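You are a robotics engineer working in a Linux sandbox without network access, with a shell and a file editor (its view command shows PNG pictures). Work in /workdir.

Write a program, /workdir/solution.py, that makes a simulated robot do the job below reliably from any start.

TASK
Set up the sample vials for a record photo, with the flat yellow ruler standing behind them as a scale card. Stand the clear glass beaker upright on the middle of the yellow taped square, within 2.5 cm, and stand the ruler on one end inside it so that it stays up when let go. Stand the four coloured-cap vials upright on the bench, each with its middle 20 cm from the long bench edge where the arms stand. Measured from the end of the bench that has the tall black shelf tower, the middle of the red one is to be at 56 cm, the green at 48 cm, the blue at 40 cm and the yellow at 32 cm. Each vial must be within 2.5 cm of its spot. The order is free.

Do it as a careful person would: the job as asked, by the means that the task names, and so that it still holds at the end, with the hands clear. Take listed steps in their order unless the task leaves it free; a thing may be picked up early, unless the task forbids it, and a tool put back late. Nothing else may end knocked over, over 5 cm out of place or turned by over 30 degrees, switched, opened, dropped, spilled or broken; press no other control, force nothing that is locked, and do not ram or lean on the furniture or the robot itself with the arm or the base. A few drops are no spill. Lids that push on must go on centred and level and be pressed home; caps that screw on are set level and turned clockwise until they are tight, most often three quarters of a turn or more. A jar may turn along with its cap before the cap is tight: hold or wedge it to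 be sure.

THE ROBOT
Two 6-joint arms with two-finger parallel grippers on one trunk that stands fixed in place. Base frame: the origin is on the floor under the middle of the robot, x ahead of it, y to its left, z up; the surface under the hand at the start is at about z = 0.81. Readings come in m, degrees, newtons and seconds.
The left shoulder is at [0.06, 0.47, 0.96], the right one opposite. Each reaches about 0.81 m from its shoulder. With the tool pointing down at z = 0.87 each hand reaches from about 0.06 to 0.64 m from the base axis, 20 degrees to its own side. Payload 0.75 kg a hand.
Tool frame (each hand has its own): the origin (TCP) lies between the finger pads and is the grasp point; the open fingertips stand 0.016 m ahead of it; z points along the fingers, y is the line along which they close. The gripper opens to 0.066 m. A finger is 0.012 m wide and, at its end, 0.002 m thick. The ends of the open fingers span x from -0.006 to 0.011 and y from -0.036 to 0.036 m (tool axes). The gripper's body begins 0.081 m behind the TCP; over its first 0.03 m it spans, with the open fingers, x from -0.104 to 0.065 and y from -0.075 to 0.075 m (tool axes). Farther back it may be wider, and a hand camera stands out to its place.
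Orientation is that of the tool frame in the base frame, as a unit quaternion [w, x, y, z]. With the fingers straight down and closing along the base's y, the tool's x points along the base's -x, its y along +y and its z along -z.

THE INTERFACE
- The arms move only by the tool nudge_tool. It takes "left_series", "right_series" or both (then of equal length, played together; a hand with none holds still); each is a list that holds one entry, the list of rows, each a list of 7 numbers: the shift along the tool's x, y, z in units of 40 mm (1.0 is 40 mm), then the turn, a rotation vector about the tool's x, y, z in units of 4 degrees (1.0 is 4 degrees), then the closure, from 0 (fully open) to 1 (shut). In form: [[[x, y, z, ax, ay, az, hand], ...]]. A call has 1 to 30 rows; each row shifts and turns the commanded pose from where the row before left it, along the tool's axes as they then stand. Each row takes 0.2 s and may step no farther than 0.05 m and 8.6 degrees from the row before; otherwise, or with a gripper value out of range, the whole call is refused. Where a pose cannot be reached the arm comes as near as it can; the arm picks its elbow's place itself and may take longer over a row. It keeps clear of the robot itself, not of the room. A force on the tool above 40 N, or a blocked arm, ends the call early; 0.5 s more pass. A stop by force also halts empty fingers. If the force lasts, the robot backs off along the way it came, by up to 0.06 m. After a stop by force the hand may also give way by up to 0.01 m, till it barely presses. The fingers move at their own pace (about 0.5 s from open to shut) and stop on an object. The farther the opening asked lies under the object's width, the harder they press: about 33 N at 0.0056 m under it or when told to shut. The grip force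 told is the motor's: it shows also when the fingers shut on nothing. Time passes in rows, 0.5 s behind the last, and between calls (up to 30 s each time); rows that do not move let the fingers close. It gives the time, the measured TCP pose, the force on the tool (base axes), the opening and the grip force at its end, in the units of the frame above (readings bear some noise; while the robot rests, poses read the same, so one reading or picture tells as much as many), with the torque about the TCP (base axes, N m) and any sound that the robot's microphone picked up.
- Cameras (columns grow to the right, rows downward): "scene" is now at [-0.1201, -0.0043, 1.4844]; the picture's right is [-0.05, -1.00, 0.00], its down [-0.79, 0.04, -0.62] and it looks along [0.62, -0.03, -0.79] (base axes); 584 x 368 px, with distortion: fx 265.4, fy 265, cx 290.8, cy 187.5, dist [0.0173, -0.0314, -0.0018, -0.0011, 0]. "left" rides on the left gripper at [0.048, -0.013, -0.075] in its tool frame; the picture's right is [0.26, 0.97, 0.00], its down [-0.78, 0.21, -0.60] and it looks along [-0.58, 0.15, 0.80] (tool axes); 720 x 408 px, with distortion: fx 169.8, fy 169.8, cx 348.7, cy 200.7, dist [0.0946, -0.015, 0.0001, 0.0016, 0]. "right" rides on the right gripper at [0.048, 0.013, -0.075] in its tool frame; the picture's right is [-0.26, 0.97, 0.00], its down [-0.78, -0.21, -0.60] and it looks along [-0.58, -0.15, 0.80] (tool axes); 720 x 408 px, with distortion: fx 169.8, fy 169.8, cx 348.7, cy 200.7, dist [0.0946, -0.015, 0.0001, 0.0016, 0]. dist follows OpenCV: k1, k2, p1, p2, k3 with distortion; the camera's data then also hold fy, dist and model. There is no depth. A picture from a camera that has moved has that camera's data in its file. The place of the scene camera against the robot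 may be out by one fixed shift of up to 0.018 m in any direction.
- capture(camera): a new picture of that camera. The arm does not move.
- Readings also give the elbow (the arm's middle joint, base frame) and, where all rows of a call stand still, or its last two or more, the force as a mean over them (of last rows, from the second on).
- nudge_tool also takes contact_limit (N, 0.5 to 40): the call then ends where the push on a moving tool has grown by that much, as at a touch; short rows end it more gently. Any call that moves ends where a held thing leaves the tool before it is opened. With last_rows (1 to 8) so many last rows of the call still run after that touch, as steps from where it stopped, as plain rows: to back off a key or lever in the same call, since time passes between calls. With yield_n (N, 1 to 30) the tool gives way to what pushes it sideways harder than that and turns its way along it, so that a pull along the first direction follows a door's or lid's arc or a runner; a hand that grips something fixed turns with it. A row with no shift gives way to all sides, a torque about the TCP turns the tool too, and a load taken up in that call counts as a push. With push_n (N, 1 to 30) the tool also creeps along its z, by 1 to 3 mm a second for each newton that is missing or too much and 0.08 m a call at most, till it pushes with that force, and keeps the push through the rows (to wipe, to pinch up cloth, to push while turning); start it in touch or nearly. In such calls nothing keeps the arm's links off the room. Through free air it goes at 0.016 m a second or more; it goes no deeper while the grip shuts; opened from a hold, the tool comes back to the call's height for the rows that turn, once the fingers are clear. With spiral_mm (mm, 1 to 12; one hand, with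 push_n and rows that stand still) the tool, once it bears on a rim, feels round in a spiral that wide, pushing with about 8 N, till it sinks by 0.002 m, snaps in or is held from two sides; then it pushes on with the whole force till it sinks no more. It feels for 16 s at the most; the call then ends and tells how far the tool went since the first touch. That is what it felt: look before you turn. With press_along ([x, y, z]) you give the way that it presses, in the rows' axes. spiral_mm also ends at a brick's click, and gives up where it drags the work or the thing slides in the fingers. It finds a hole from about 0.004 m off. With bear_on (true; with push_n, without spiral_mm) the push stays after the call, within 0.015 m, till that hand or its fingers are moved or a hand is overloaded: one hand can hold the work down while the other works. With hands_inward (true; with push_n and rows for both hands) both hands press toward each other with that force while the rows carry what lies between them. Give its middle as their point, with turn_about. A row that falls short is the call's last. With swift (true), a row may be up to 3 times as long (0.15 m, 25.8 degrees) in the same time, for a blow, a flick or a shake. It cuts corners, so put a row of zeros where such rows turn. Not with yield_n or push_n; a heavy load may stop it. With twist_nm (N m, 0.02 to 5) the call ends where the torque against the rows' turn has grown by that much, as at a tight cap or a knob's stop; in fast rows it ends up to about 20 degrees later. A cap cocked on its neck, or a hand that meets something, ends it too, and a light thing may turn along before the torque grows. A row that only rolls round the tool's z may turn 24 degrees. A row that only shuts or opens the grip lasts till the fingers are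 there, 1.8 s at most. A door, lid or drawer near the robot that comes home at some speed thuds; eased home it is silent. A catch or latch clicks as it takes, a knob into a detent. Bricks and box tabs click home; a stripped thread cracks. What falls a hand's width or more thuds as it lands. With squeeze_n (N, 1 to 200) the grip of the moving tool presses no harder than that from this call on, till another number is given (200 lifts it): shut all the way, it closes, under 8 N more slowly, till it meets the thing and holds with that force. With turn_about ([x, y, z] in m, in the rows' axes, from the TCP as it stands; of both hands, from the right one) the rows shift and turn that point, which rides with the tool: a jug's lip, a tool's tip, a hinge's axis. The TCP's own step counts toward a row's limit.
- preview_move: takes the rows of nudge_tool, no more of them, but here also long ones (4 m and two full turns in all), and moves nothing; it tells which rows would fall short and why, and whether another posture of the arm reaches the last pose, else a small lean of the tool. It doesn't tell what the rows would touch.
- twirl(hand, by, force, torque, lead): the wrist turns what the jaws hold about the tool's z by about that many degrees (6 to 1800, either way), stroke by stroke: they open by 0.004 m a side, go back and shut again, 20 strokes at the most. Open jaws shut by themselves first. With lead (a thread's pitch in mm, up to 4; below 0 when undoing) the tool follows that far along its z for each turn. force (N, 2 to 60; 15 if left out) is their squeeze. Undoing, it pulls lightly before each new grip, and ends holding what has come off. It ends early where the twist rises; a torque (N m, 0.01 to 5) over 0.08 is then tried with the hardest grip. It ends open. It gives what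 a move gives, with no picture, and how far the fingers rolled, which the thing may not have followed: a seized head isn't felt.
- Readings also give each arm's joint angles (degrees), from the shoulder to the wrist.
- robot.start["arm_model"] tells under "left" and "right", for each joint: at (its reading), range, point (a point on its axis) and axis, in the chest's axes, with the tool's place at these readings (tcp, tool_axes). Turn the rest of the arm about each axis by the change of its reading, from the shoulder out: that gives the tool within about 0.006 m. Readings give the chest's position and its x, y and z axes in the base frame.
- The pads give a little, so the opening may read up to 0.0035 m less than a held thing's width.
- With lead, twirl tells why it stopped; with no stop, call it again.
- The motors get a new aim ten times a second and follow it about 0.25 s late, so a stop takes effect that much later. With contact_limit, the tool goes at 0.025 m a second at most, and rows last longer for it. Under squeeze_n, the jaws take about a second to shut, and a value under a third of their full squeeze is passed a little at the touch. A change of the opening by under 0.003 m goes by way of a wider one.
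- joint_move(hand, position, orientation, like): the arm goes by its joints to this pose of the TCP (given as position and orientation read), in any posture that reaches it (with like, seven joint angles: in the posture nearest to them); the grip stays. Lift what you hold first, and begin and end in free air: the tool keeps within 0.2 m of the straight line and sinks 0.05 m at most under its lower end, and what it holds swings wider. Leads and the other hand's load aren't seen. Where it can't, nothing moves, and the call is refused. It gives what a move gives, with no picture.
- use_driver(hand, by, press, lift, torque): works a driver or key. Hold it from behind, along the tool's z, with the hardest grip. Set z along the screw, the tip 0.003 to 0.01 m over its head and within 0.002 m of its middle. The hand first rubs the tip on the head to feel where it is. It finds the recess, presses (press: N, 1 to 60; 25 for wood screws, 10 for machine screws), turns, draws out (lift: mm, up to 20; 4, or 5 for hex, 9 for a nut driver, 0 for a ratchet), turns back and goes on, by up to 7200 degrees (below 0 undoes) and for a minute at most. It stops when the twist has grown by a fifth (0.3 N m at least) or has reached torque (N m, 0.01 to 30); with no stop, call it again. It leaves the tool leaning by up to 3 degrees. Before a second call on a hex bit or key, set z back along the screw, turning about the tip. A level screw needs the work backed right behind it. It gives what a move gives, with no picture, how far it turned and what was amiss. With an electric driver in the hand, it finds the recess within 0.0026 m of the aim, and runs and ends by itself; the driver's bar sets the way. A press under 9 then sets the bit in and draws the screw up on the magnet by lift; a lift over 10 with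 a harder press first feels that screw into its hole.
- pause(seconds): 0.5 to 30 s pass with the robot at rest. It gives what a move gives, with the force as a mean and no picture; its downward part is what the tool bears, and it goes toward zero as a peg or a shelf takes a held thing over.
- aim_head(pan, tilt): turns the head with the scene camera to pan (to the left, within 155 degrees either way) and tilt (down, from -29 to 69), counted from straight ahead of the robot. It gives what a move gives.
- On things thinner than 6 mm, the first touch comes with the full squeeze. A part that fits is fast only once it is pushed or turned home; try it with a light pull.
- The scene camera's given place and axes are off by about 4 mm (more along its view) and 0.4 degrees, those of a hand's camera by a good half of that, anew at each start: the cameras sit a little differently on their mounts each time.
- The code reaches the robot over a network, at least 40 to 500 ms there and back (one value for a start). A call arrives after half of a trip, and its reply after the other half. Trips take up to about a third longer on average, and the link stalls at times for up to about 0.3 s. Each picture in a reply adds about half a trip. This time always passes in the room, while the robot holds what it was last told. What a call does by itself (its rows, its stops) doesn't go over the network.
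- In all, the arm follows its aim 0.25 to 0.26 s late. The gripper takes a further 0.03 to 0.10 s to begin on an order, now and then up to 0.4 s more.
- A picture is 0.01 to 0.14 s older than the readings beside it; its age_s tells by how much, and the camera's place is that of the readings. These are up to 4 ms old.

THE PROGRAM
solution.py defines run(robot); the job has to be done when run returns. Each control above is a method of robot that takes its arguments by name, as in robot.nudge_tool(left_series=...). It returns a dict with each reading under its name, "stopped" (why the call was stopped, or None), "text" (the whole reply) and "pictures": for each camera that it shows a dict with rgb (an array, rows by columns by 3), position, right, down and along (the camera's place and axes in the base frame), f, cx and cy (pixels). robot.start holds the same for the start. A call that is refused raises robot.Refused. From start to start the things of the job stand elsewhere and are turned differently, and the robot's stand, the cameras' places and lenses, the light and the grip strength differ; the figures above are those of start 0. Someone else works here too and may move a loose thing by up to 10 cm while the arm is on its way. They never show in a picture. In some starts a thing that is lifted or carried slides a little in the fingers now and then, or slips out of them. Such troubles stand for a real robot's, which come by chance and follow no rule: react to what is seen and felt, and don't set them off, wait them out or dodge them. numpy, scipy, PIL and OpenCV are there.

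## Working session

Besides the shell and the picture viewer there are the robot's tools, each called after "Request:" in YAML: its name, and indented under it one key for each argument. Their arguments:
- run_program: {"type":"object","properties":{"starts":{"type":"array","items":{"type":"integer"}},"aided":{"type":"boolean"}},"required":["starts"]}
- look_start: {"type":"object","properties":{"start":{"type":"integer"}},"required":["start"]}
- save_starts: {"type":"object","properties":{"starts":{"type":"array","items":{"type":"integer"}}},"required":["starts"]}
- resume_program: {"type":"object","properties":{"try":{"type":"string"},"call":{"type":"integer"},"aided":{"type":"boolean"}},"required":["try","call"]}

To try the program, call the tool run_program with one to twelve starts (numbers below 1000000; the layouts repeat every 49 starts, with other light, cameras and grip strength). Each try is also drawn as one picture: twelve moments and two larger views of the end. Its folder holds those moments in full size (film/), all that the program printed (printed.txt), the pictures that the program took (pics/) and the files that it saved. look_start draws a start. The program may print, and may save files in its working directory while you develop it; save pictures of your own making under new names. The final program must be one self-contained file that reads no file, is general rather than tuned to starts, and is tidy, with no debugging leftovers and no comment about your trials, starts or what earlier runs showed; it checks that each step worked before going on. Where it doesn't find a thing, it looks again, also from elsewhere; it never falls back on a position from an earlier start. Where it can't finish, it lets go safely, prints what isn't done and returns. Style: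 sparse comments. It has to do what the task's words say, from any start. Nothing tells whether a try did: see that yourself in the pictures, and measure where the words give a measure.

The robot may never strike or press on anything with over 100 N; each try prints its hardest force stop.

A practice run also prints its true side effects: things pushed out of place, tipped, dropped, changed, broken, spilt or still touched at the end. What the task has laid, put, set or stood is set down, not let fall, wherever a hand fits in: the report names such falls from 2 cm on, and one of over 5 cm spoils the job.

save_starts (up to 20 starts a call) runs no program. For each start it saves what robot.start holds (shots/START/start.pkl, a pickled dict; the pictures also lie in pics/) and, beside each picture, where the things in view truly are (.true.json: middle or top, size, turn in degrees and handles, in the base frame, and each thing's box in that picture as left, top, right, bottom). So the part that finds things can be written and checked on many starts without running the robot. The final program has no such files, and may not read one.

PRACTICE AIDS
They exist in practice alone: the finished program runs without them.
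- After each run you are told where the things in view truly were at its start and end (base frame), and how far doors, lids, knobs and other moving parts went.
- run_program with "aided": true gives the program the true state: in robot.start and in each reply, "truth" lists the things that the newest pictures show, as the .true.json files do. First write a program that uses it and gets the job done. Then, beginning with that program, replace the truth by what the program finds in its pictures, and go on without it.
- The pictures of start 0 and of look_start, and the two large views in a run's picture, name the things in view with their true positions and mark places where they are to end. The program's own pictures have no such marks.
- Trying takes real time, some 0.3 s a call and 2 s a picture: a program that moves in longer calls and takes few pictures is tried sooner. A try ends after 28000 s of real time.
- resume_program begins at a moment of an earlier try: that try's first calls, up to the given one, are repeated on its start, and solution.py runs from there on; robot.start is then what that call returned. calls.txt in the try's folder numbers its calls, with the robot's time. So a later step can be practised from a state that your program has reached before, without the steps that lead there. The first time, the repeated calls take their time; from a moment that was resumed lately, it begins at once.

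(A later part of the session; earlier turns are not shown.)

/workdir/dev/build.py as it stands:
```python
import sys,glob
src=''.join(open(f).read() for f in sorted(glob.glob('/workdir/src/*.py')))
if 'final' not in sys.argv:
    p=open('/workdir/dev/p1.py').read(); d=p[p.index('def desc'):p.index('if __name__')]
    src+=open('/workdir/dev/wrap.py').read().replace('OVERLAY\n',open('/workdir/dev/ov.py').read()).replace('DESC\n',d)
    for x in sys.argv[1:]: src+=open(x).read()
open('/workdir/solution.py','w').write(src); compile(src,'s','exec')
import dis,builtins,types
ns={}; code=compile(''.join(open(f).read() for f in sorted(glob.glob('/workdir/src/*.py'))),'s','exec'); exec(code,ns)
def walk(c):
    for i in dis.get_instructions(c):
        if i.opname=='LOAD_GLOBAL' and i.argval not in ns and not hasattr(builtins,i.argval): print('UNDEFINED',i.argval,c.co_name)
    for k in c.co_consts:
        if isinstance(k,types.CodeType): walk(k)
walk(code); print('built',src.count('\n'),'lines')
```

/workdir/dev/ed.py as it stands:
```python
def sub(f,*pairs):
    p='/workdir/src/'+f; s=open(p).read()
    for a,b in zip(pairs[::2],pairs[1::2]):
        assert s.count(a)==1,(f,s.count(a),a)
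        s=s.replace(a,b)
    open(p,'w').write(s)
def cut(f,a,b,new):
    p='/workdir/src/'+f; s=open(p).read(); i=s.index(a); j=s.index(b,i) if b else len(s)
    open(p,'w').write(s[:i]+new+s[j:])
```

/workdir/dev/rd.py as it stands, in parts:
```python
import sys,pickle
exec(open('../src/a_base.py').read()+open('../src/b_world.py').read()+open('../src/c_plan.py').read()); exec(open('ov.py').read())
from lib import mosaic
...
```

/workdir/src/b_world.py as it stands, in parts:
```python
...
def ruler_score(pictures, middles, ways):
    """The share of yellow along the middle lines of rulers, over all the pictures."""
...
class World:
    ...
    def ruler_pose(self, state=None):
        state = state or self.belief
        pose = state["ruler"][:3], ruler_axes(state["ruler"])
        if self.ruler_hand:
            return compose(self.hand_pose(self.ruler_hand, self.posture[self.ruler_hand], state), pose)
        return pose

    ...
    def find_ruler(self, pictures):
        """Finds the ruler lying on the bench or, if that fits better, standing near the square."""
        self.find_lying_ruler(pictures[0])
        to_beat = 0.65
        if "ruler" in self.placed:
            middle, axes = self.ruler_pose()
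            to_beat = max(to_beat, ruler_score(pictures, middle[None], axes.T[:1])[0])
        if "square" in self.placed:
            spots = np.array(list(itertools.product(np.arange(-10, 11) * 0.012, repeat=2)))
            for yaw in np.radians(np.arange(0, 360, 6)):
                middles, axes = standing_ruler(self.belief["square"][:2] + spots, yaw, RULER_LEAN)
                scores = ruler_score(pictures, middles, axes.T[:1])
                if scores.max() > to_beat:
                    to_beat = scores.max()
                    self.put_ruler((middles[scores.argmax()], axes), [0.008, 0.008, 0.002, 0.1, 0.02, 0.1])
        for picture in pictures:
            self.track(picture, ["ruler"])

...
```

```bash
cd /workdir; cat src/c_plan.py src/d_hand.py
```

```text
def box_points(low, high, step):
    spans = [np.linspace(a, b, int(np.ceil((b - a) / step)) + 1) for a, b in zip(low, high)]
    points = np.array(list(itertools.product(*spans)))
    return points[(np.isclose(points, low) | np.isclose(points, high)).any(1)]


def cylinder_points(radius, height, step=0.005):
    ring = radius * heading(np.linspace(0, 2 * np.pi, int(6.3 * radius / step) + 1, endpoint=False))
    return np.vstack([ring + level * UP for level in np.linspace(0, height, int(height / step) + 1)])


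BODY = box_points([-0.104, -0.075, -0.150], [0.065, 0.075, -0.081], 0.010)
SHAPES = {"beaker": cylinder_points(BEAKER_R + 0.002, BEAKER_H),
          "ruler": box_points([-RULER_L / 2, -RULER_W / 2, 0], [RULER_L / 2, RULER_W / 2, 0], 0.006),
          **{colour: cylinder_points(VIAL_R, VIAL_H) for colour in HUES}}
JAWS = {"beaker": 0.028, "ruler": 0.056, **{colour: 0.040 for colour in HUES}}
HELD_WIDTHS = {"beaker": (0.0015, 0.013), "ruler": (0.029, 0.037), **{colour: (0.009, 0.018) for colour in HUES}}
LEAST_GAP, LONGEST_REACH, LEAST_BEND = 0.007, 0.563, np.radians(14)
LIFT, HOVER = 0.025, 0.055
PINCH_DRAW = 0.007  # how far a pinch of its wall draws the beaker toward the fingertips

Plan = collections.namedtuple("Plan", "cost hand name grip pick place slant", defaults=[None])
Lookout = collections.namedtuple("Lookout", "pan x y yaw tilt")
LOOKOUTS = [Lookout(-3, 0.30, 0.41, 45, 42), Lookout(-15, 0.33, 0.27, 10, 25),
            Lookout(12, 0.42, 0.46, 70, 30), Lookout(-28, 0.32, 0.45, 15, 15)]


def gripper_points(opening):
    return np.vstack([finger_points(opening, side, 6).reshape(-1, 3) for side in (-1, 1)] + [BODY])


def lookout_pose(hand, lookout=LOOKOUTS[0]):
    side = 1 if hand == "left" else -1
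    return (np.array([lookout.x, lookout.y * side, BENCH_Z + 0.26]),
            tool_axes(np.radians(-lookout.yaw * side), np.radians(lookout.tilt)))


def view_pose(name, grasp):
    """Where the hand's camera has the whole thing in sight above the fingers."""
    ahead = grasp[1][:, 2] * [1, 1, 0]
    return shifted(grasp, 0.085 * UP - (0.12 if name == "beaker" else 0.05) * ahead)


def is_upright(frame):
    return frame[1][2, 2] > 0.5


def vial_grips():
    for tilt in np.radians([0, 10, 20, 28, 35, 40, 45]):
        axes = tool_axes(0.0, tilt)
        yield ((tilt - 0.35) / 0.5) ** 2, (0.032 * UP - 0.006 * axes[:, 2], axes)


def fallen_vial_grips(raising):
    """Grips with the fingers' corner at the bench: slanted to raise the vial, else from above."""
    slants = ((52, 0), (56, 0), (44, 1), (40, 1)) if raising else ((90, 0), (110, 0), (90, 1), (70, 1))
    for (tilt, flipped), roll in itertools.product(slants, (0,) if raising else (0, -0.2, 0.2)):
        axes = tool_axes(0.0, np.radians(tilt)) @ turn(UP * np.pi * flipped)
        corner = max((axes @ [x, 0, TIP] for x in FINGER[0, 1:3]), key=lambda point: point[0])
        place = np.array([VIAL_R - 0.001 - 0.012 * abs(roll), 0, 0.021]) - corner
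        yield 15 * abs(roll), compose((np.zeros(3), turn(UP * roll)), (place, axes))


def beaker_grips():
    """Pinches of the wall at the rim, shallower as the tool leans so the fingers clear the rim."""
    for (tilt, depth), side in itertools.product(
            ((15, 0.023), (25, 0.021), (35, 0.018), (43, 0.016), (50, 0.014), (56, 0.012)), (1, -1)):
        axes = tool_axes(0.0, np.radians(tilt))
        corner = np.array([0.42 * depth * np.tan(np.radians(tilt + 11)), side * (BEAKER_R - 0.002), BEAKER_H - depth])
        yield ((tilt - 15) / 22) ** 2 + 0.2 * (side < 0), (corner - axes @ [FINGER[0, 2], 0, TIP], axes)


def ruler_grips(raising):
    """Grips across the ruler with the fingertips on the bench; its +x end is the one to be raised.

    Only a steep grip of its middle holds it firmly. The others serve to draw it nearer.
    """
    tilts, places = ([0, 4, 8, 12], [0]) if raising else ([0, 8, 20, 32], [0, -0.05, -0.10])
    for tilt, along in itertools.product(np.radians(tilts), places):
        axes = tool_axes(0.0, tilt)
        tip = np.array([along, 0, FINGER[0, 2] * np.sin(tilt) - RULER_T / 2])
        yield (tilt / (0.14 if raising else 0.3)) ** 2 - 30 * along, (tip - TIP * axes[:, 2], axes)


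def insertion(beaker, yaw, lean):
    """The ruler's poses: short of the beaker, over it, inside it, on its floor, leaning."""
    steep = min(lean, np.radians(12))
    over = standing_ruler(beaker, yaw, steep, BEAKER_H + 0.025)
    over = shifted(over, 0.007 * heading(yaw))
    inside = standing_ruler(beaker, yaw, min(lean, np.radians(17)), 0.02)
    return [shifted(over, -0.07 * heading(yaw)), over, inside,
            shifted(inside, -0.02 * UP), standing_ruler(beaker, yaw, lean)]


class Planner:
    """Chooses hands, grips and paths that stay within easy reach and clear of the things."""

    def __init__(self, world):
        self.world = world

    def obstacles(self, without=()):
        names = [name for name in SHAPES if name in self.world.placed and name not in without]
        return cKDTree(np.vstack([carried(self.world.frame(name), SHAPES[name]) for name in names] + [-UP]))

    def load(self, name):
        """The things that move when this one is carried."""
        return {name, "ruler"} if name == "beaker" and self.world.ruler_stands() else {name}

    @staticmethod
    def crowding(tree, poses, shape):
        gap = min(tree.query(carried(pose, shape), distance_upper_bound=0.03)[0].min() for pose in poses)
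        return np.inf if gap < LEAST_GAP else (max(0.025 - gap, 0) / 0.008) ** 2

    def strain(self, hand, poses):
        arm = self.world.arms[hand]
        reach = max(np.linalg.norm(arm.wrist(*pose)) for pose in poses)
        if reach > LONGEST_REACH:
            return np.inf
        bend = min(arm.bend(*pose) for pose in poses)
        if bend < LEAST_BEND:
            return np.inf
        return (max(reach - 0.50, 0) / 0.03) ** 2 + (max(0.5 - bend, 0) / 0.25) ** 2

    def joints_along(self, hand, q, waypoints):
        """The joints at the end of a path, or None if the arm cannot follow it smoothly."""
        arm = self.world.arms[hand]
        for pose in trace(waypoints, 0.03):
            q = self.world.joints_for(hand, *pose, q)
            if (q[4] < LEAST_BEND - 0.05 or np.linalg.norm(arm.wrist(*pose)) > LONGEST_REACH + 0.008
                    or (q < arm.range[:, 0] + 0.08).any() or (q > arm.range[:, 1] - 0.08).any()):
                return None
        return q

    def route(self, hand, q, start, goal, shape, tree):
        """The lowest and straightest clear path: its waypoints and the joints at its end."""
        across = unit(np.cross(UP, goal[0] - start[0]))
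        floor = min(start[0][2], goal[0][2])
        best = (np.inf, None, None)
        lowest = lambda poses: min(carried(pose, shape)[:, 2].min() for pose in poses)
        swing = turn(UP * wrap(facing(goal) - facing(start)))
        midway = (blend(start, goal, 0.5)[1], swing @ start[1], swing.T @ goal[1])
        for lift, aside, order in itertools.product((0, 0.035, 0.085, 0.14), (0, -0.05, 0.05, -0.1, 0.1), range(3)):
            cost = 50 * lift + 8 * abs(aside) + 0.3 * order
            if cost >= best[0] or (order and np.allclose(midway[1], goal[1], atol=0.15)):
                continue
            a, b = (shifted(pose, max(floor + lift - pose[0][2], 0) * UP) for pose in (start, goal))
            waypoints = [start, a, ((a[0] + b[0]) / 2 + aside * across, midway[order]), b, goal]
            if lowest(trace(waypoints[1:4], 0.02)) < BENCH_Z + 0.015:
                continue
            cost += self.crowding(tree, trace(waypoints, 0.012), shape)
            end = self.joints_along(hand, q, waypoints) if cost < best[0] else None
            if end is not None:
                best = (cost, waypoints, end)
        return best[1:]

    def stances(self, hand, grip, frames, shape, tree):
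        """The frames at which the hand can have the thing in this grip, with their costs, best first."""
        arm, found = self.world.arms[hand], []
        for frame in frames:
            grasp = compose(frame, grip)
            cost = self.strain(hand, [grasp, shifted(grasp, HOVER * UP)])
            if cost < np.inf and carried(grasp, BODY)[:, 2].min() > BENCH_Z + 0.010:
                cost += (wrap(facing(grasp) - arm.azimuth(grasp[0])) / 1.3) ** 2
                found.append((cost + self.crowding(tree, [grasp, shifted(grasp, HOVER * UP)], shape), frame))
        return sorted((f for f in found if f[0] < np.inf), key=lambda f: f[0])

    def variants(self, hand, name, frame):
        """The frames that describe the same resting place."""
        if name == "ruler":
            return [frame, (frame[0], frame[1] @ turn(UP * np.pi))]
        if not is_upright(frame):
            return [frame]
        azimuth = self.world.arms[hand].azimuth(frame[0])
        return [(frame[0], turn(UP * (azimuth + yaw))) for yaw in np.radians(np.arange(-168, 181, 12))]

    def carries(self, name, start, goal):
        """Ways to take a thing from one resting place to another, cheapest first."""
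        around, tree, plans = self.obstacles({name}), self.obstacles(self.load(name)), []
        if tree.query(carried(goal, SHAPES[name]))[0].min() < LEAST_GAP:
            return []
        if name in HUES:
            grips = vial_grips() if is_upright(start) else fallen_vial_grips(is_upright(goal))
        else:
            grips = beaker_grips() if name == "beaker" else ruler_grips(False)
        shape = gripper_points(JAWS[name])
        for hand, (cost, grip) in itertools.product(HANDS, grips):
            picks = self.stances(hand, grip, self.variants(hand, name, start), shape, around)
            places = self.stances(hand, grip, self.variants(hand, name, goal), shape, tree) if picks else []
            for (a, pick), (b, place) in itertools.product(picks[:4], places[:4]):
                ends = compose(pick, grip), compose(place, grip)
                between = 0.2 * self.strain(hand, [blend(*ends, share) for share in (0.25, 0.5, 0.75)])
                if between < np.inf or not is_upright(start):
                    plans.append(Plan(cost + a + b + min(between, 3), hand, name, grip, pick, place))
        return sorted(plans, key=lambda plan: plan.cost)

    def insertions(self, start):
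        """Ways to stand the ruler in the beaker; a slant is the yaw and lean at which it is let go."""
        tree, plans, shape = self.obstacles({"ruler"}), [], gripper_points(JAWS["ruler"])
        beaker, back = self.world.belief["beaker"], self.world.belief["bench"][2]
        for hand, (cost, grip) in itertools.product(HANDS, ruler_grips(True)):
            picks, slants = self.stances(hand, grip, self.variants(hand, "ruler", start), shape, tree), []
            for yaw, lean in itertools.product(np.radians(np.arange(-64, 65, 8)), np.radians([26, 21, 16, 11])):
                poses = [compose(frame, grip) for frame in insertion(beaker, back + yaw, lean)]
                strain = self.strain(hand, poses) if picks else np.inf
                if strain < np.inf:
                    slants.append((strain + self.crowding(tree, poses[-2:], shape) + (yaw / 0.6) ** 2
                                   + ((0.46 - lean) / 0.13) ** 2, (back + yaw, lean)))
            slants = sorted(slant for slant in slants if slant[0] < np.inf)
            plans += [Plan(cost + a + b, hand, "ruler", grip, pick, None, slant)
                      for (a, pick), (b, slant) in itertools.product(picks, slants[:3])]
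        return sorted(plans, key=lambda plan: plan.cost)

    @staticmethod
    def loaded_shape(plan):
        """The gripper with the thing in it; a raised ruler may swing between the pads."""
        return np.vstack([gripper_points(0.02)]
                         + [(SHAPES[plan.name] @ turn([0, swing, 0]) - plan.grip[0]) @ plan.grip[1]
                            for swing in ((-0.4, 0, 0.4) if plan.slant else (0,))])

    def workable(self, plan):
        """Whether the arm can follow the plan from its parking place to the release."""
        hand, name, world = plan.hand, plan.name, self.world
        grasp = compose(plan.pick, plan.grip)
        view, lifted = view_pose(name, grasp), shifted(grasp, LIFT * UP)
        _, q = self.route(hand, world.posture[hand], lookout_pose(hand), view,
                          gripper_points(JAWS[name]), self.obstacles())
        if plan.slant:
            ending = [compose(frame, plan.grip) for frame in insertion(world.belief["beaker"], *plan.slant)]
        else:
            ending = [shifted(compose(plan.place, plan.grip), height * UP) for height in (LIFT, 0, HOVER)]
        if q is not None:
            q = self.joints_along(hand, q, [view, grasp, lifted])
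        if q is not None:
            _, q = self.route(hand, q, lifted, ending[0], self.loaded_shape(plan), self.obstacles(self.load(name)))
        return q is not None and self.joints_along(hand, q, ending) is not None

    def first_workable(self, plans):
        return next(filter(self.workable, plans), None)

    def stopovers(self, name, start):
        """Resting places from which a thing may be easier to finish with."""
        world, tree = self.world, self.obstacles({name})
        edge, _, yaw = world.belief["bench"]
        if name == "ruler":
            return [(on_bench([edge + 0.08, y], RULER_T / 2), turn(UP * (yaw + np.pi / 2)))
                    for y in np.arange(-3, 4) * 0.06]
        spots = [on_bench([edge + depth, y]) for depth in (0.08, 0.14, 0.20, 0.25) for y in np.arange(-4, 5) * 0.07]
        spots = [spot for spot in spots if np.linalg.norm(spot - start[0]) > 0.03 and world.is_bare(spot)
                 and tree.query(spot + SHAPES[name])[0].min() > 0.03]
        if is_upright(start):
            return [(spot, np.eye(3)) for spot in spots]
        middle, frames = on_bench(carried(start, 0.021 * UP)), []
        for spot in [middle] + sorted(spots, key=lambda spot: np.linalg.norm(spot - middle))[:16]:
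            inward = world.arms["left" if spot[1] > 0 else "right"].azimuth(spot) + np.pi
            frames += [(spot, np.eye(3))] + [lying_vial(spot, inward + turned, 0.021) for turned in (-0.7, 0, 0.7)]
        return frames

    def plan(self, name, goal):
        """The best plan to stand a thing on the goal, or the first of two that do it by a stopover."""
        def finishes(frame):
            return self.insertions(frame) if name == "ruler" else self.carries(name, frame, (on_bench(goal), np.eye(3)))

        start = self.world.frame(name)
        direct = self.first_workable(finishes(start)[:30])
        if direct and direct.cost < 9:
            return direct
        relays = []
        for stop in self.stopovers(name, start):
            first = self.carries(name, start, stop)
            second = first and finishes(stop)
            if second:
                relays.append((first[0].cost + second[0].cost + 4, first, second))
        for cost, first, second in sorted(relays, key=lambda relay: relay[0])[:12]:
            if direct and direct.cost < cost:
                break
            plan = self.first_workable(second[:6]) and self.first_workable(first[:6])
            if plan:
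                return plan
        return direct

    def clearance(self, name, goal):
        """A plan that takes aside a vial which alone keeps the thing from being moved."""
        world = self.world
        for colour in sorted(world.placed & set(HUES) - {name}):
            world.placed.remove(colour)
            blocked = self.plan(name, goal)
            world.placed.add(colour)
            if not blocked:
                continue
            start, busy = world.frame(colour), np.array([blocked.pick[0][:2], goal])
            stops = [stop for stop in self.stopovers(colour, start)
                     if np.linalg.norm(busy - stop[0][:2], axis=1).min() > 0.13]
            plans = [plan for stop in stops for plan in self.carries(colour, start, stop)[:2]]
            return self.first_workable(sorted(plans, key=lambda plan: plan.cost)[:12])
        return None


class Hand:
    """Moves one arm along true poses, making up for the sag and friction of its joints."""

    LAG = np.radians([[-0.15, 0.0, -0.3, -0.3, -0.2, -0.3], [0.15, 0.0, 0.9, 0.3, 0.7, 0.3]])
    SHOULDER_LAG_PER_M = np.radians(6.0)

    def __init__(self, robot, world, name):
        self.robot, self.world, self.name, self.arm = robot, world, name, world.arms[name]
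        self.closure, self.learnt, self.trail = 0.0, np.zeros((2, 6)), []
        self.read(robot.start)
        self.command = self.reading

    def read(self, reply):
        w, *xyz = reply[self.name + "_orientation"]
        self.reading = np.array(reply[self.name + "_position"]), Rotation.from_quat([*xyz, w]).as_matrix()
        self.joints = reply[self.name + "_joint angles"]
        self.q = self.arm.solve(*self.reading, np.radians(self.joints)[Arm.JOINTS])
        self.opening = reply[self.name + "_gripper_width"]
        self.world.note_posture(self.name, self.q)

    @property
    def pose(self):
        return self.world.hand_pose(self.name, self.q)

    def aim(self, q, way):
        """The pose to command so that joints moving in the given ways (0: at rest) come to q."""
        rising, falling = self.LAG + self.learnt
        falling[1] += self.SHOULDER_LAG_PER_M * np.linalg.norm(self.arm.wrist(*self.arm.pose(q))[:2])
        return self.arm.pose(q - (rising + falling) / 2 + way * (falling - rising) / 2)

    def send(self, aims, closures=None):
        rows = []
        for aim, closure in zip(aims, closures or itertools.repeat(self.closure)):
            for pose in trace([self.command, aim], 0.036):
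                shift, axes = relative(self.command, pose)
                rows.append([*(shift / 0.04).tolist(), *(np.degrees(turn_of(axes)) / 4).tolist(), float(closure)])
                self.command, self.closure = pose, closure
        for first in range(0, len(rows), 30):
            reply = self.robot.nudge_tool(**{self.name + "_series": [rows[first:first + 30]]})
            self.read(reply)
            if reply["stopped"]:
                self.command = self.reading
                raise Trouble(f"the {self.name} arm was stopped: {reply['stopped']}")

    def follow(self, waypoints, step=0.022, learn=0.3):
        """Goes through the waypoints, then rests with the joints' friction unloaded."""
        q, anchor, way, aims = self.q, self.q, np.zeros(6), []
        for pose in trace([self.pose] + waypoints, step):
            self.trail.append(pose)
            q = self.world.joints_for(self.name, *pose, q)
            moved = np.abs(q - anchor) > 0.0012
            way, anchor = np.where(moved, np.sign(q - anchor), way), np.where(moved, q, anchor)
            aims += [self.aim(q, way)] if aims else [self.aim(self.q, way), self.aim(q, way)]
        self.send(aims + aims[-1:] * 3 + [self.aim(q, 0)])
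        if np.abs(self.q - q).max() > 0.6 or np.linalg.norm(self.pose[0] - waypoints[-1][0]) > 0.05:
            raise Trouble(f"the {self.name} arm did not follow its path")
        miss = np.clip(self.q - q, -0.02, 0.02)
        self.learnt = np.clip(self.learnt + learn * np.array([way > 0, way < 0]) * miss, -0.03, 0.03)

    def retrace(self):
        """Goes back along the trail, to the last pose that lies clear above its beginning."""
        misses = [np.linalg.norm(p - self.pose[0]) + 0.25 * np.linalg.norm(turn_of(R @ self.pose[1].T))
                  for p, R in self.trail]
        way_back = self.trail[:np.argmin(misses)][::-1]
        self.follow([pose for pose in way_back if np.linalg.norm(pose[0] - self.trail[0][0]) > 0.012])

    def holds(self, name):
        return self.closure > 0.99 and HELD_WIDTHS[name][0] <= self.opening <= HELD_WIDTHS[name][1]

    def settle(self, pose, tolerance=0.002):
        """Corrects the pose a few times; if that is in vain, nothing is learnt from it."""
        learnt = self.learnt
        for _ in range(4):
            shift, axes = relative(self.pose, pose)
            if np.linalg.norm(shift) < tolerance and np.linalg.norm(turn_of(axes)) < 0.025:
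                return
            self.follow([pose], 0.008, 0.7)
        self.learnt = learnt

    def touch_down(self, pose, margin=0.015):
        """Lowers the tool past the pose until something bears it, or by the margin at most."""
        for depth in np.arange(0.006, margin + 0.006, 0.004):
            target = shifted(pose, -depth * UP)
            self.follow([target], 0.005, 0.0)
            if self.pose[0][2] > target[0][2] + 0.0035:
                return

    def set_jaws(self, opening, rows=1):
        """Opens or shuts the fingers while the arm rests where it is."""
        closures = np.linspace(self.closure, 1 - opening / OPEN, rows + 1)[1:].tolist()
        self.send([self.aim(self.q, 0)] * (rows + 2), closures + closures[-1:] * 2)

    def jump(self, pose):
        """Goes by the joints, which also brings the commanded pose back in step."""
        q = self.world.joints_for(self.name, *pose, self.arm.zero)
        self.command = self.aim(q, 0)
        *xyz, w = Rotation.from_matrix(self.command[1]).as_quat().tolist()
        like = np.insert(np.degrees(q), 2, 0.0).tolist()
        self.read(self.robot.joint_move(hand=self.name, position=self.command[0].tolist(),
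                                        orientation=[w, *xyz], like=like))
```

```bash
cd /workdir; cat src/e_job.py; cat dev/wrap.py dev/rep.py
```

```text
class Job:
    ORDER = ("beaker", "ruler", "blue", "yellow", "green", "red")
    MOST_MOVES, MOST_FAILURES = 30, 6

    def __init__(self, robot):
        self.robot, self.world = robot, World(robot.start)
        self.planner = Planner(self.world)
        self.hands = {name: Hand(robot, self.world, name) for name in HANDS}
        self.failures, self.blocked = collections.Counter(), None
        self.mishaps = (Trouble, robot.Refused)

    def look(self, camera):
        data = self.robot.capture(camera=camera)["pictures"][camera]
        return self.world.admit(camera, data, OPEN if camera == "scene" else self.hands[camera].opening)

    def survey(self):
        """Finds everything anew, with both hands out of the way."""
        world = self.world
        scene = world.overview = self.look("scene")
        if "square" not in world.placed:
            world.find_square(scene)
        if "ruler" not in world.placed:
            world.find_lying_ruler(scene)
        for colour in set(HUES) - world.placed:
            world.find_vial([scene], colour)
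        world.track(scene)
        views = [scene]
        for hand in reversed(HANDS):
            views.append(self.look(hand))
            world.track(views[-1])
        if "square" in world.placed and "bench" not in world.placed:
            world.find_bench(scene, views[1:])
            for view in views:
                world.track(view)
        for view in views:
            world.repose(view)
        for colour in HUES:
            world.find_vial(views, colour)
        world.find_ruler(views)
        world.find_beaker(views)

    def turn_head(self, pan):
        self.robot.aim_head(pan=pan, tilt=50)
        self.world.belief.fade("scene", 0.9, World.SCENE)

    def survey_from(self, lookout):
        self.turn_head(lookout.pan)
        for hand in self.hands.values():
            with contextlib.suppress(*self.mishaps):
                self.travel(hand, lookout_pose(hand.name, lookout), gripper_points(OPEN), step=0.03)
        self.survey()
        self.turn_head(LOOKOUTS[0].pan)
        for hand in self.hands.values():
            self.park(hand)

    def goal(self, name):
        if name not in HUES:
            return self.world.belief["square"][:2]
        bench = self.world.belief["bench"]
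        return bench[:2] + (turn(UP * bench[2]) @ [ROW_FROM_EDGE, ROW_FROM_END[name], 0])[:2]

    def is_done(self, name, tolerance=0.011):
        world = self.world
        if not {name, "square", "bench"} <= world.placed:
            return False
        if name == "ruler":
            return world.ruler_stands()
        if name == "beaker":
            tolerance = max(tolerance, 0.021 if self.is_done("ruler") else 0.014)
        return world.lying.get(name) is None and np.linalg.norm(world.belief[name][:2] - self.goal(name)) < tolerance

    def travel(self, hand, goal, shape, without=(), step=0.022):
        waypoints, _ = self.planner.route(hand.name, hand.q, hand.pose, goal, shape, self.planner.obstacles(without))
        if waypoints is None:
            raise Trouble(f"the {hand.name} hand has no clear way")
        hand.follow(waypoints[1:], step)

    def park(self, hand):
        goal = lookout_pose(hand.name)
        try:
            self.travel(hand, goal, gripper_points(hand.opening), step=0.03)
        except self.mishaps:
            back = -0.06 * unit(hand.arm.wrist(*hand.pose) * [1, 1, 0])
            with contextlib.suppress(*self.mishaps):
                hand.follow([shifted(hand.pose, back + max(goal[0][2] - hand.pose[0][2], 0) * UP)], 0.012)
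        hand.jump(goal)
        hand.set_jaws(OPEN)

    def confirm(self, hand, name, reach=0.007):
        """Looks through the hand's camera; the thing has to be where it is believed to be."""
        world, picture = self.world, self.look(hand.name)
        world.loosen(name)
        seen = world.track(picture)
        if not (world.track_beaker(picture, reach) if name == "beaker" else seen.get(name, 0) > 0.5):
            world.loosen(hand.name, np.radians([0.7] * 6))
            raise Trouble("it is not where it was")
        if world.lying.get(name) is not None:
            world.track_fallen(picture, name)

    def take(self, hand, plan):
        """Closes in on the thing by sight and grips it. Gives the tool's pose in the thing's frame."""
        name, world = plan.name, self.world
        stance = relative(world.frame(name), plan.pick)

        def grasp():
            return compose(compose(world.frame(name), stance), plan.grip)

        self.travel(hand, view_pose(name, grasp()), gripper_points(OPEN), step=0.03)
        self.confirm(hand, name, 0.018)
        hand.set_jaws(JAWS[name])
        hand.follow([shifted(grasp(), HOVER * UP)], 0.015)
        self.confirm(hand, name)
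        hand.settle(shifted(grasp(), 0.045 * UP), 0.004)
        if name == "ruler":
            hand.follow([shifted(grasp(), 0.012 * UP)], 0.008)
            self.confirm(hand, name)
            hand.settle(shifted(grasp(), 0.010 * UP))
            hand.touch_down(grasp())
        else:
            hand.follow([grasp()], 0.008)
            self.confirm(hand, name)
            hand.settle(grasp())
        grip = relative(compose(world.frame(name), stance), hand.pose)
        hand.trail = [hand.pose]
        hand.set_jaws(0.0, 6)
        self.check_hold(hand, name)
        return grip

    @staticmethod
    def check_hold(hand, name):
        if not hand.holds(name):
            raise Trouble(f"the {hand.name} hand has no proper hold of it")

    def move(self, hand, plan):
        """Takes a thing and sets it down on the plan's place."""
        name, world, load = plan.name, self.world, self.planner.load(plan.name)
        self.take(hand, plan)
        world.placed -= load
        hand.follow([shifted(hand.pose, LIFT * UP)], 0.008)
        self.check_hold(hand, name)
        release = compose(plan.place, plan.grip)
        if name == "beaker":
            release = shifted(release, -PINCH_DRAW * plan.place[1][:, 0])
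        self.travel(hand, shifted(release, LIFT * UP), self.planner.loaded_shape(plan), step=0.015)
        self.check_hold(hand, name)
        world.track(self.look(hand.name))
        hand.settle(shifted(release, 0.015 * UP), 0.003)
        hand.touch_down(release)
        if "ruler" in load:
            world.put_ruler(compose(plan.place, relative(plan.pick, world.ruler_pose())), World.RULER_LET_GO)
        if name != "ruler" and is_upright(plan.place):
            world.stand(name, plan.place[0])

    def stand_ruler(self, hand, plan):
        """Raises the ruler, lowers it into the beaker by sight and leans it on the rim."""
        world = self.world

        def stage(number):
            frame = insertion(world.belief["beaker"], *plan.slant)[number]
            return compose(frame, relative(world.ruler_pose(), hand.pose))

        grip = self.take(hand, plan)
        world.put_ruler(relative(grip, (np.zeros(3), np.eye(3))), [0.006, 0.001, 0.001, 0.01, 0.05, 0.03], hand.name)
        hand.follow([shifted(hand.pose, LIFT * UP)], 0.008)
        self.check_hold(hand, "ruler")
        self.travel(hand, stage(0), self.planner.loaded_shape(plan), {"ruler"}, 0.018)
        for _ in range(2):
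            world.loosen_grip()
            for camera in (hand.name, "scene"):
                picture = self.look(camera)
                if world.track(picture).get("ruler", 0) < 0.3:
                    raise Trouble("it is not in the hand as it was")
            hand.follow([stage(1)], 0.012)
        if not world.beaker_stayed(picture):
            raise Trouble("the beaker is not where it was")
        hand.settle(stage(1), 0.003)
        hand.follow([stage(2)], 0.008)
        hand.touch_down(stage(3))
        hand.follow([shifted(stage(4), max(hand.pose[0][2] - stage(3)[0][2], -0.005) * UP)], 0.006, 0.0)
        world.put_ruler(world.ruler_pose(), World.RULER_LET_GO)

    def attempt(self, plan):
        """Carries out a plan. If it goes wrong, what is still held goes back where it was."""
        hand, name, world = self.hands[plan.hand], plan.name, self.world
        try:
            (self.stand_ruler if plan.slant else self.move)(hand, plan)
        except self.mishaps as trouble:
            print(f"{name}: {trouble}")
            self.failures[name] += 1
            world.placed.discard(name)
            if hand.holds(name):
                with contextlib.suppress(*self.mishaps):
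                    hand.retrace()
                    hand.touch_down(hand.trail[0], 0.03)
        world.ruler_hand = None
        with contextlib.suppress(*self.mishaps):
            hand.set_jaws(max(JAWS[name], hand.opening), 5)
            hand.follow([shifted(hand.pose, -0.06 * hand.pose[1][:, 2] if name == "ruler" else HOVER * UP)], 0.008)
        self.park(hand)

    def next_plan(self):
        """A plan for the first thing that can be moved; those that keep failing wait till last."""
        if not {"square", "bench"} <= self.world.placed:
            return None
        names = [name for name in self.ORDER
                 if name in self.world.placed and not self.is_done(name)
                 and self.failures[name] < self.MOST_FAILURES and (name != "ruler" or self.is_done("beaker"))]
        names.sort(key=lambda name: (name != self.blocked, self.failures[name] // 3))
        for name in names:
            plan = self.planner.plan(name, self.goal(name))
            if plan:
                return plan
        for name in names:
            plan = self.planner.clearance(name, self.goal(name))
            if plan:
                self.blocked = name
                self.failures[name] += 1
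                return plan
        return None

    def find_work(self):
        """The next plan, after looking from elsewhere too while something is missing or undone."""
        self.survey()
        plan = self.next_plan()
        for lookout in LOOKOUTS[1:]:
            if plan or all(map(self.is_done, self.ORDER)):
                break
            self.survey_from(lookout)
            plan = self.next_plan()
        return plan

    def prepare(self):
        """Parks the hands, and learns the arms' errors from there and from their first pictures."""
        world = self.world
        first = [world.admit(hand, self.robot.start["pictures"][hand]) for hand in HANDS]
        self.turn_head(LOOKOUTS[0].pan)
        for hand in self.hands.values():
            hand.jump(lookout_pose(hand.name))
        self.survey()
        for picture in first:
            world.note_posture(picture.camera, picture.joints)
            world.track(picture)

    def run(self):
        try:
            self.prepare()
            plan = self.find_work()
            for _ in range(self.MOST_MOVES):
                if plan is None:
                    break
                self.attempt(plan)
                plan = self.find_work()
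        except self.mishaps as trouble:
            print(f"giving up: {trouble}")
        undone = [name if name in SHAPES.keys() - HUES else name + " vial"
                  for name in self.ORDER if not self.is_done(name, 0.021)]
        print("not in place: " + ", ".join(undone) if undone else "everything is in place")


def run(robot):
    Job(robot).run()


# ---- development logging ----
import pickle, traceback, time as _time
np.set_printoptions(precision=1, suppress=True, linewidth=220)
_LOG=[]; _T=open('trace.txt','w'); _S={'n':0,'truth':None}
def _p(*a): _T.write(' '.join(map(str,a))+'\n'); _T.flush()
class _R:
    def __init__(s,r): s._r=r; s.start=r.start; s.Refused=r.Refused; _LOG.append(('start',{},r.start))
    def __getattr__(s,n):
        f=getattr(s._r,n)
        def g(**k):
            o=f(**k); _LOG.append((n,k,o)); _S['n']+=1
            if 'left_position' in o: _S['last']=o
            if o.get('stopped'): _p('   STOP',o['text'][:400])
            if n=='capture' and o.get('truth'): _p('      T',' '.join(f"{t['name'][-5:]}{(np.array(t['centre'])*1e3).round().astype(int)}t{t.get('tilt')}" for t in o['truth'] if 'centre' in t and t['name'] in('sample vial','lab beaker','ruler') and (t.get('tilt') or t['foot_top_z'][0]>.8125)))
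            if n=='capture': _S['rgb']=o['pictures'][k['camera']]['rgb']; _S['truth']=o.get('truth')
            return o
        return g
def _wrap(cls,name,after):
    f=getattr(cls,name)
    def g(s,*a,**k):
        r=f(s,*a,**k); after(s,r,*a,**k); return r
    setattr(cls,name,g)
def _follow(s,r,way,*a,**k):
    p,R=s.pose; o=_S['last']
    _p(f"  #{_S['n']} {s.name[0]} to",(way[-1][0]*1e3).round(),'err',(p-way[-1][0])*1e3,'rot %.1f'%np.degrees(np.linalg.norm(turn_of(R@way[-1][1].T))),'F',np.array(o[s.name+'_contact_force']).round(),'w %.1f'%(s.opening*1e3),a)
    _LOG.append(('follow',dict(hand=s.name,q=s.q,goal=s.world.joints_for(s.name,*way[-1],s.q),learnt=s.learnt.copy(),args=a),{}))
_wrap(Hand,'follow',_follow)
_wrap(Hand,'set_jaws',lambda s,r,o,*a:_p(f"  #{_S['n']} {s.name[0]} jaws {o} -> {s.opening*1e3:.1f}",_S['last'][s.name+'_finger_force'],(s.pose[0]*1e3)))
OVERLAY
def _look(s,r,c): r.rgb=_S['rgb']; r.n=_S['n']; _LOG.append(('look',dict(world=pickle.dumps({k:(v.__dict__ if k=='belief' else v) for k,v in s.world.__dict__.items() if k not in('arms','overview')}),opening=getattr(r,'opening',0)),{}))
_wrap(Job,'look',_look)
def _save(w,p):
    if hasattr(p,'rgb'): cv2.imwrite(f'ov{p.n:03d}_{p.camera}.jpg',overlay(w,p,p.rgb,2)[...,::-1])
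def _track(s,r,p,*a): _p(f'  #{getattr(p,"n",0)} see {p.camera}',' '.join(f'{k[:2]}{v:.1f}' for k,v in r.items())); _save(s,p)
_wrap(World,'track',_track)
_wrap(World,'track_beaker',lambda s,r,p,*a:(_p('     beaker',r,s.belief['beaker']*1e3,'score %.2f'%beaker_score(p,on_bench(s.belief['beaker'])[None])[0]),_save(s,p)))
def _survey(s,r,*a):
    w=s.world; _p('SURVEY t=%.0f'%_S['last']['time_s'],' '.join(f"{n[:3]}{(w.belief[n][:3 if n=='ruler' else 2]*1e3).round()}{'L' if w.lying.get(n) is not None else ''}" for n in sorted(w.placed)),'ruler',np.degrees(w.belief['ruler'][3:]) if 'ruler' in w.placed else None,'benchyaw %.1f'%np.degrees(w.belief['bench'][2]) if 'bench' in w.placed else '')
_wrap(Job,'survey',_survey)
DESC
_wrap(Job,'next_plan',lambda s,r,*a:_p('PLAN',desc(s.world,r or None)))
_print=print
def print(*a): _p('PRINT',*a); _print(*a)
_run=run
def run(robot):
    try: _run(_R(robot))
    except Exception: _p(traceback.format_exc()); print('CRASH',traceback.format_exc()[-300:])
    finally: pickle.dump(_LOG,open('log.pkl','wb'))
# short report of a run: plans, troubles, true tilts in hand
import sys,glob,re
for d in sorted(glob.glob(f'/workdir/runs/{sys.argv[1]}*')):
    L=open(d+'/trace.txt').read().split('\n'); out=[]
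    for i,l in enumerate(L):
        if l.startswith('PLAN'): out.append(' '.join(l.split()[1:4]))
        if l.startswith(('PRINT','   STOP','Trace')): out.append('** '+[x for x in L[:i] if x.startswith('  #')][-1].split()[0]+' '+l.strip()[:110])
        for m in re.finditer(r'(eaker|vial)\[[^\]]*\]t(\d+)',l):
            t=f'({m[1][0]}{m[2]})'
            if 3<int(m[2])<88 or (88<=int(m[2]) and '(v90)' not in out[-3:]): out.append(t if int(m[2])<88 else '(v90)')
    print(d.split('/')[-1],' | '.join(out))
```

```bash
cd /workdir/dev; python3 - <<E
from ed import *
sub('b_world.py','''        to_beat = 0.65
        if "ruler" in self.placed:
            middle, axes = self.ruler_pose()
            to_beat = max(to_beat, ruler_score(pictures, middle[None], axes.T[:1])[0])
''','''        to_beat = 0.72
        if "ruler" in self.placed:
            middle, axes = self.ruler_pose()
            flat = ruler_score(pictures, middle[None], axes.T[:1])[0]
            to_beat = max(to_beat, flat)
            if flat < 0.6:
                self.placed.discard("ruler")
''')
E
python3 build.py
```

```text
built 1699 lines
```

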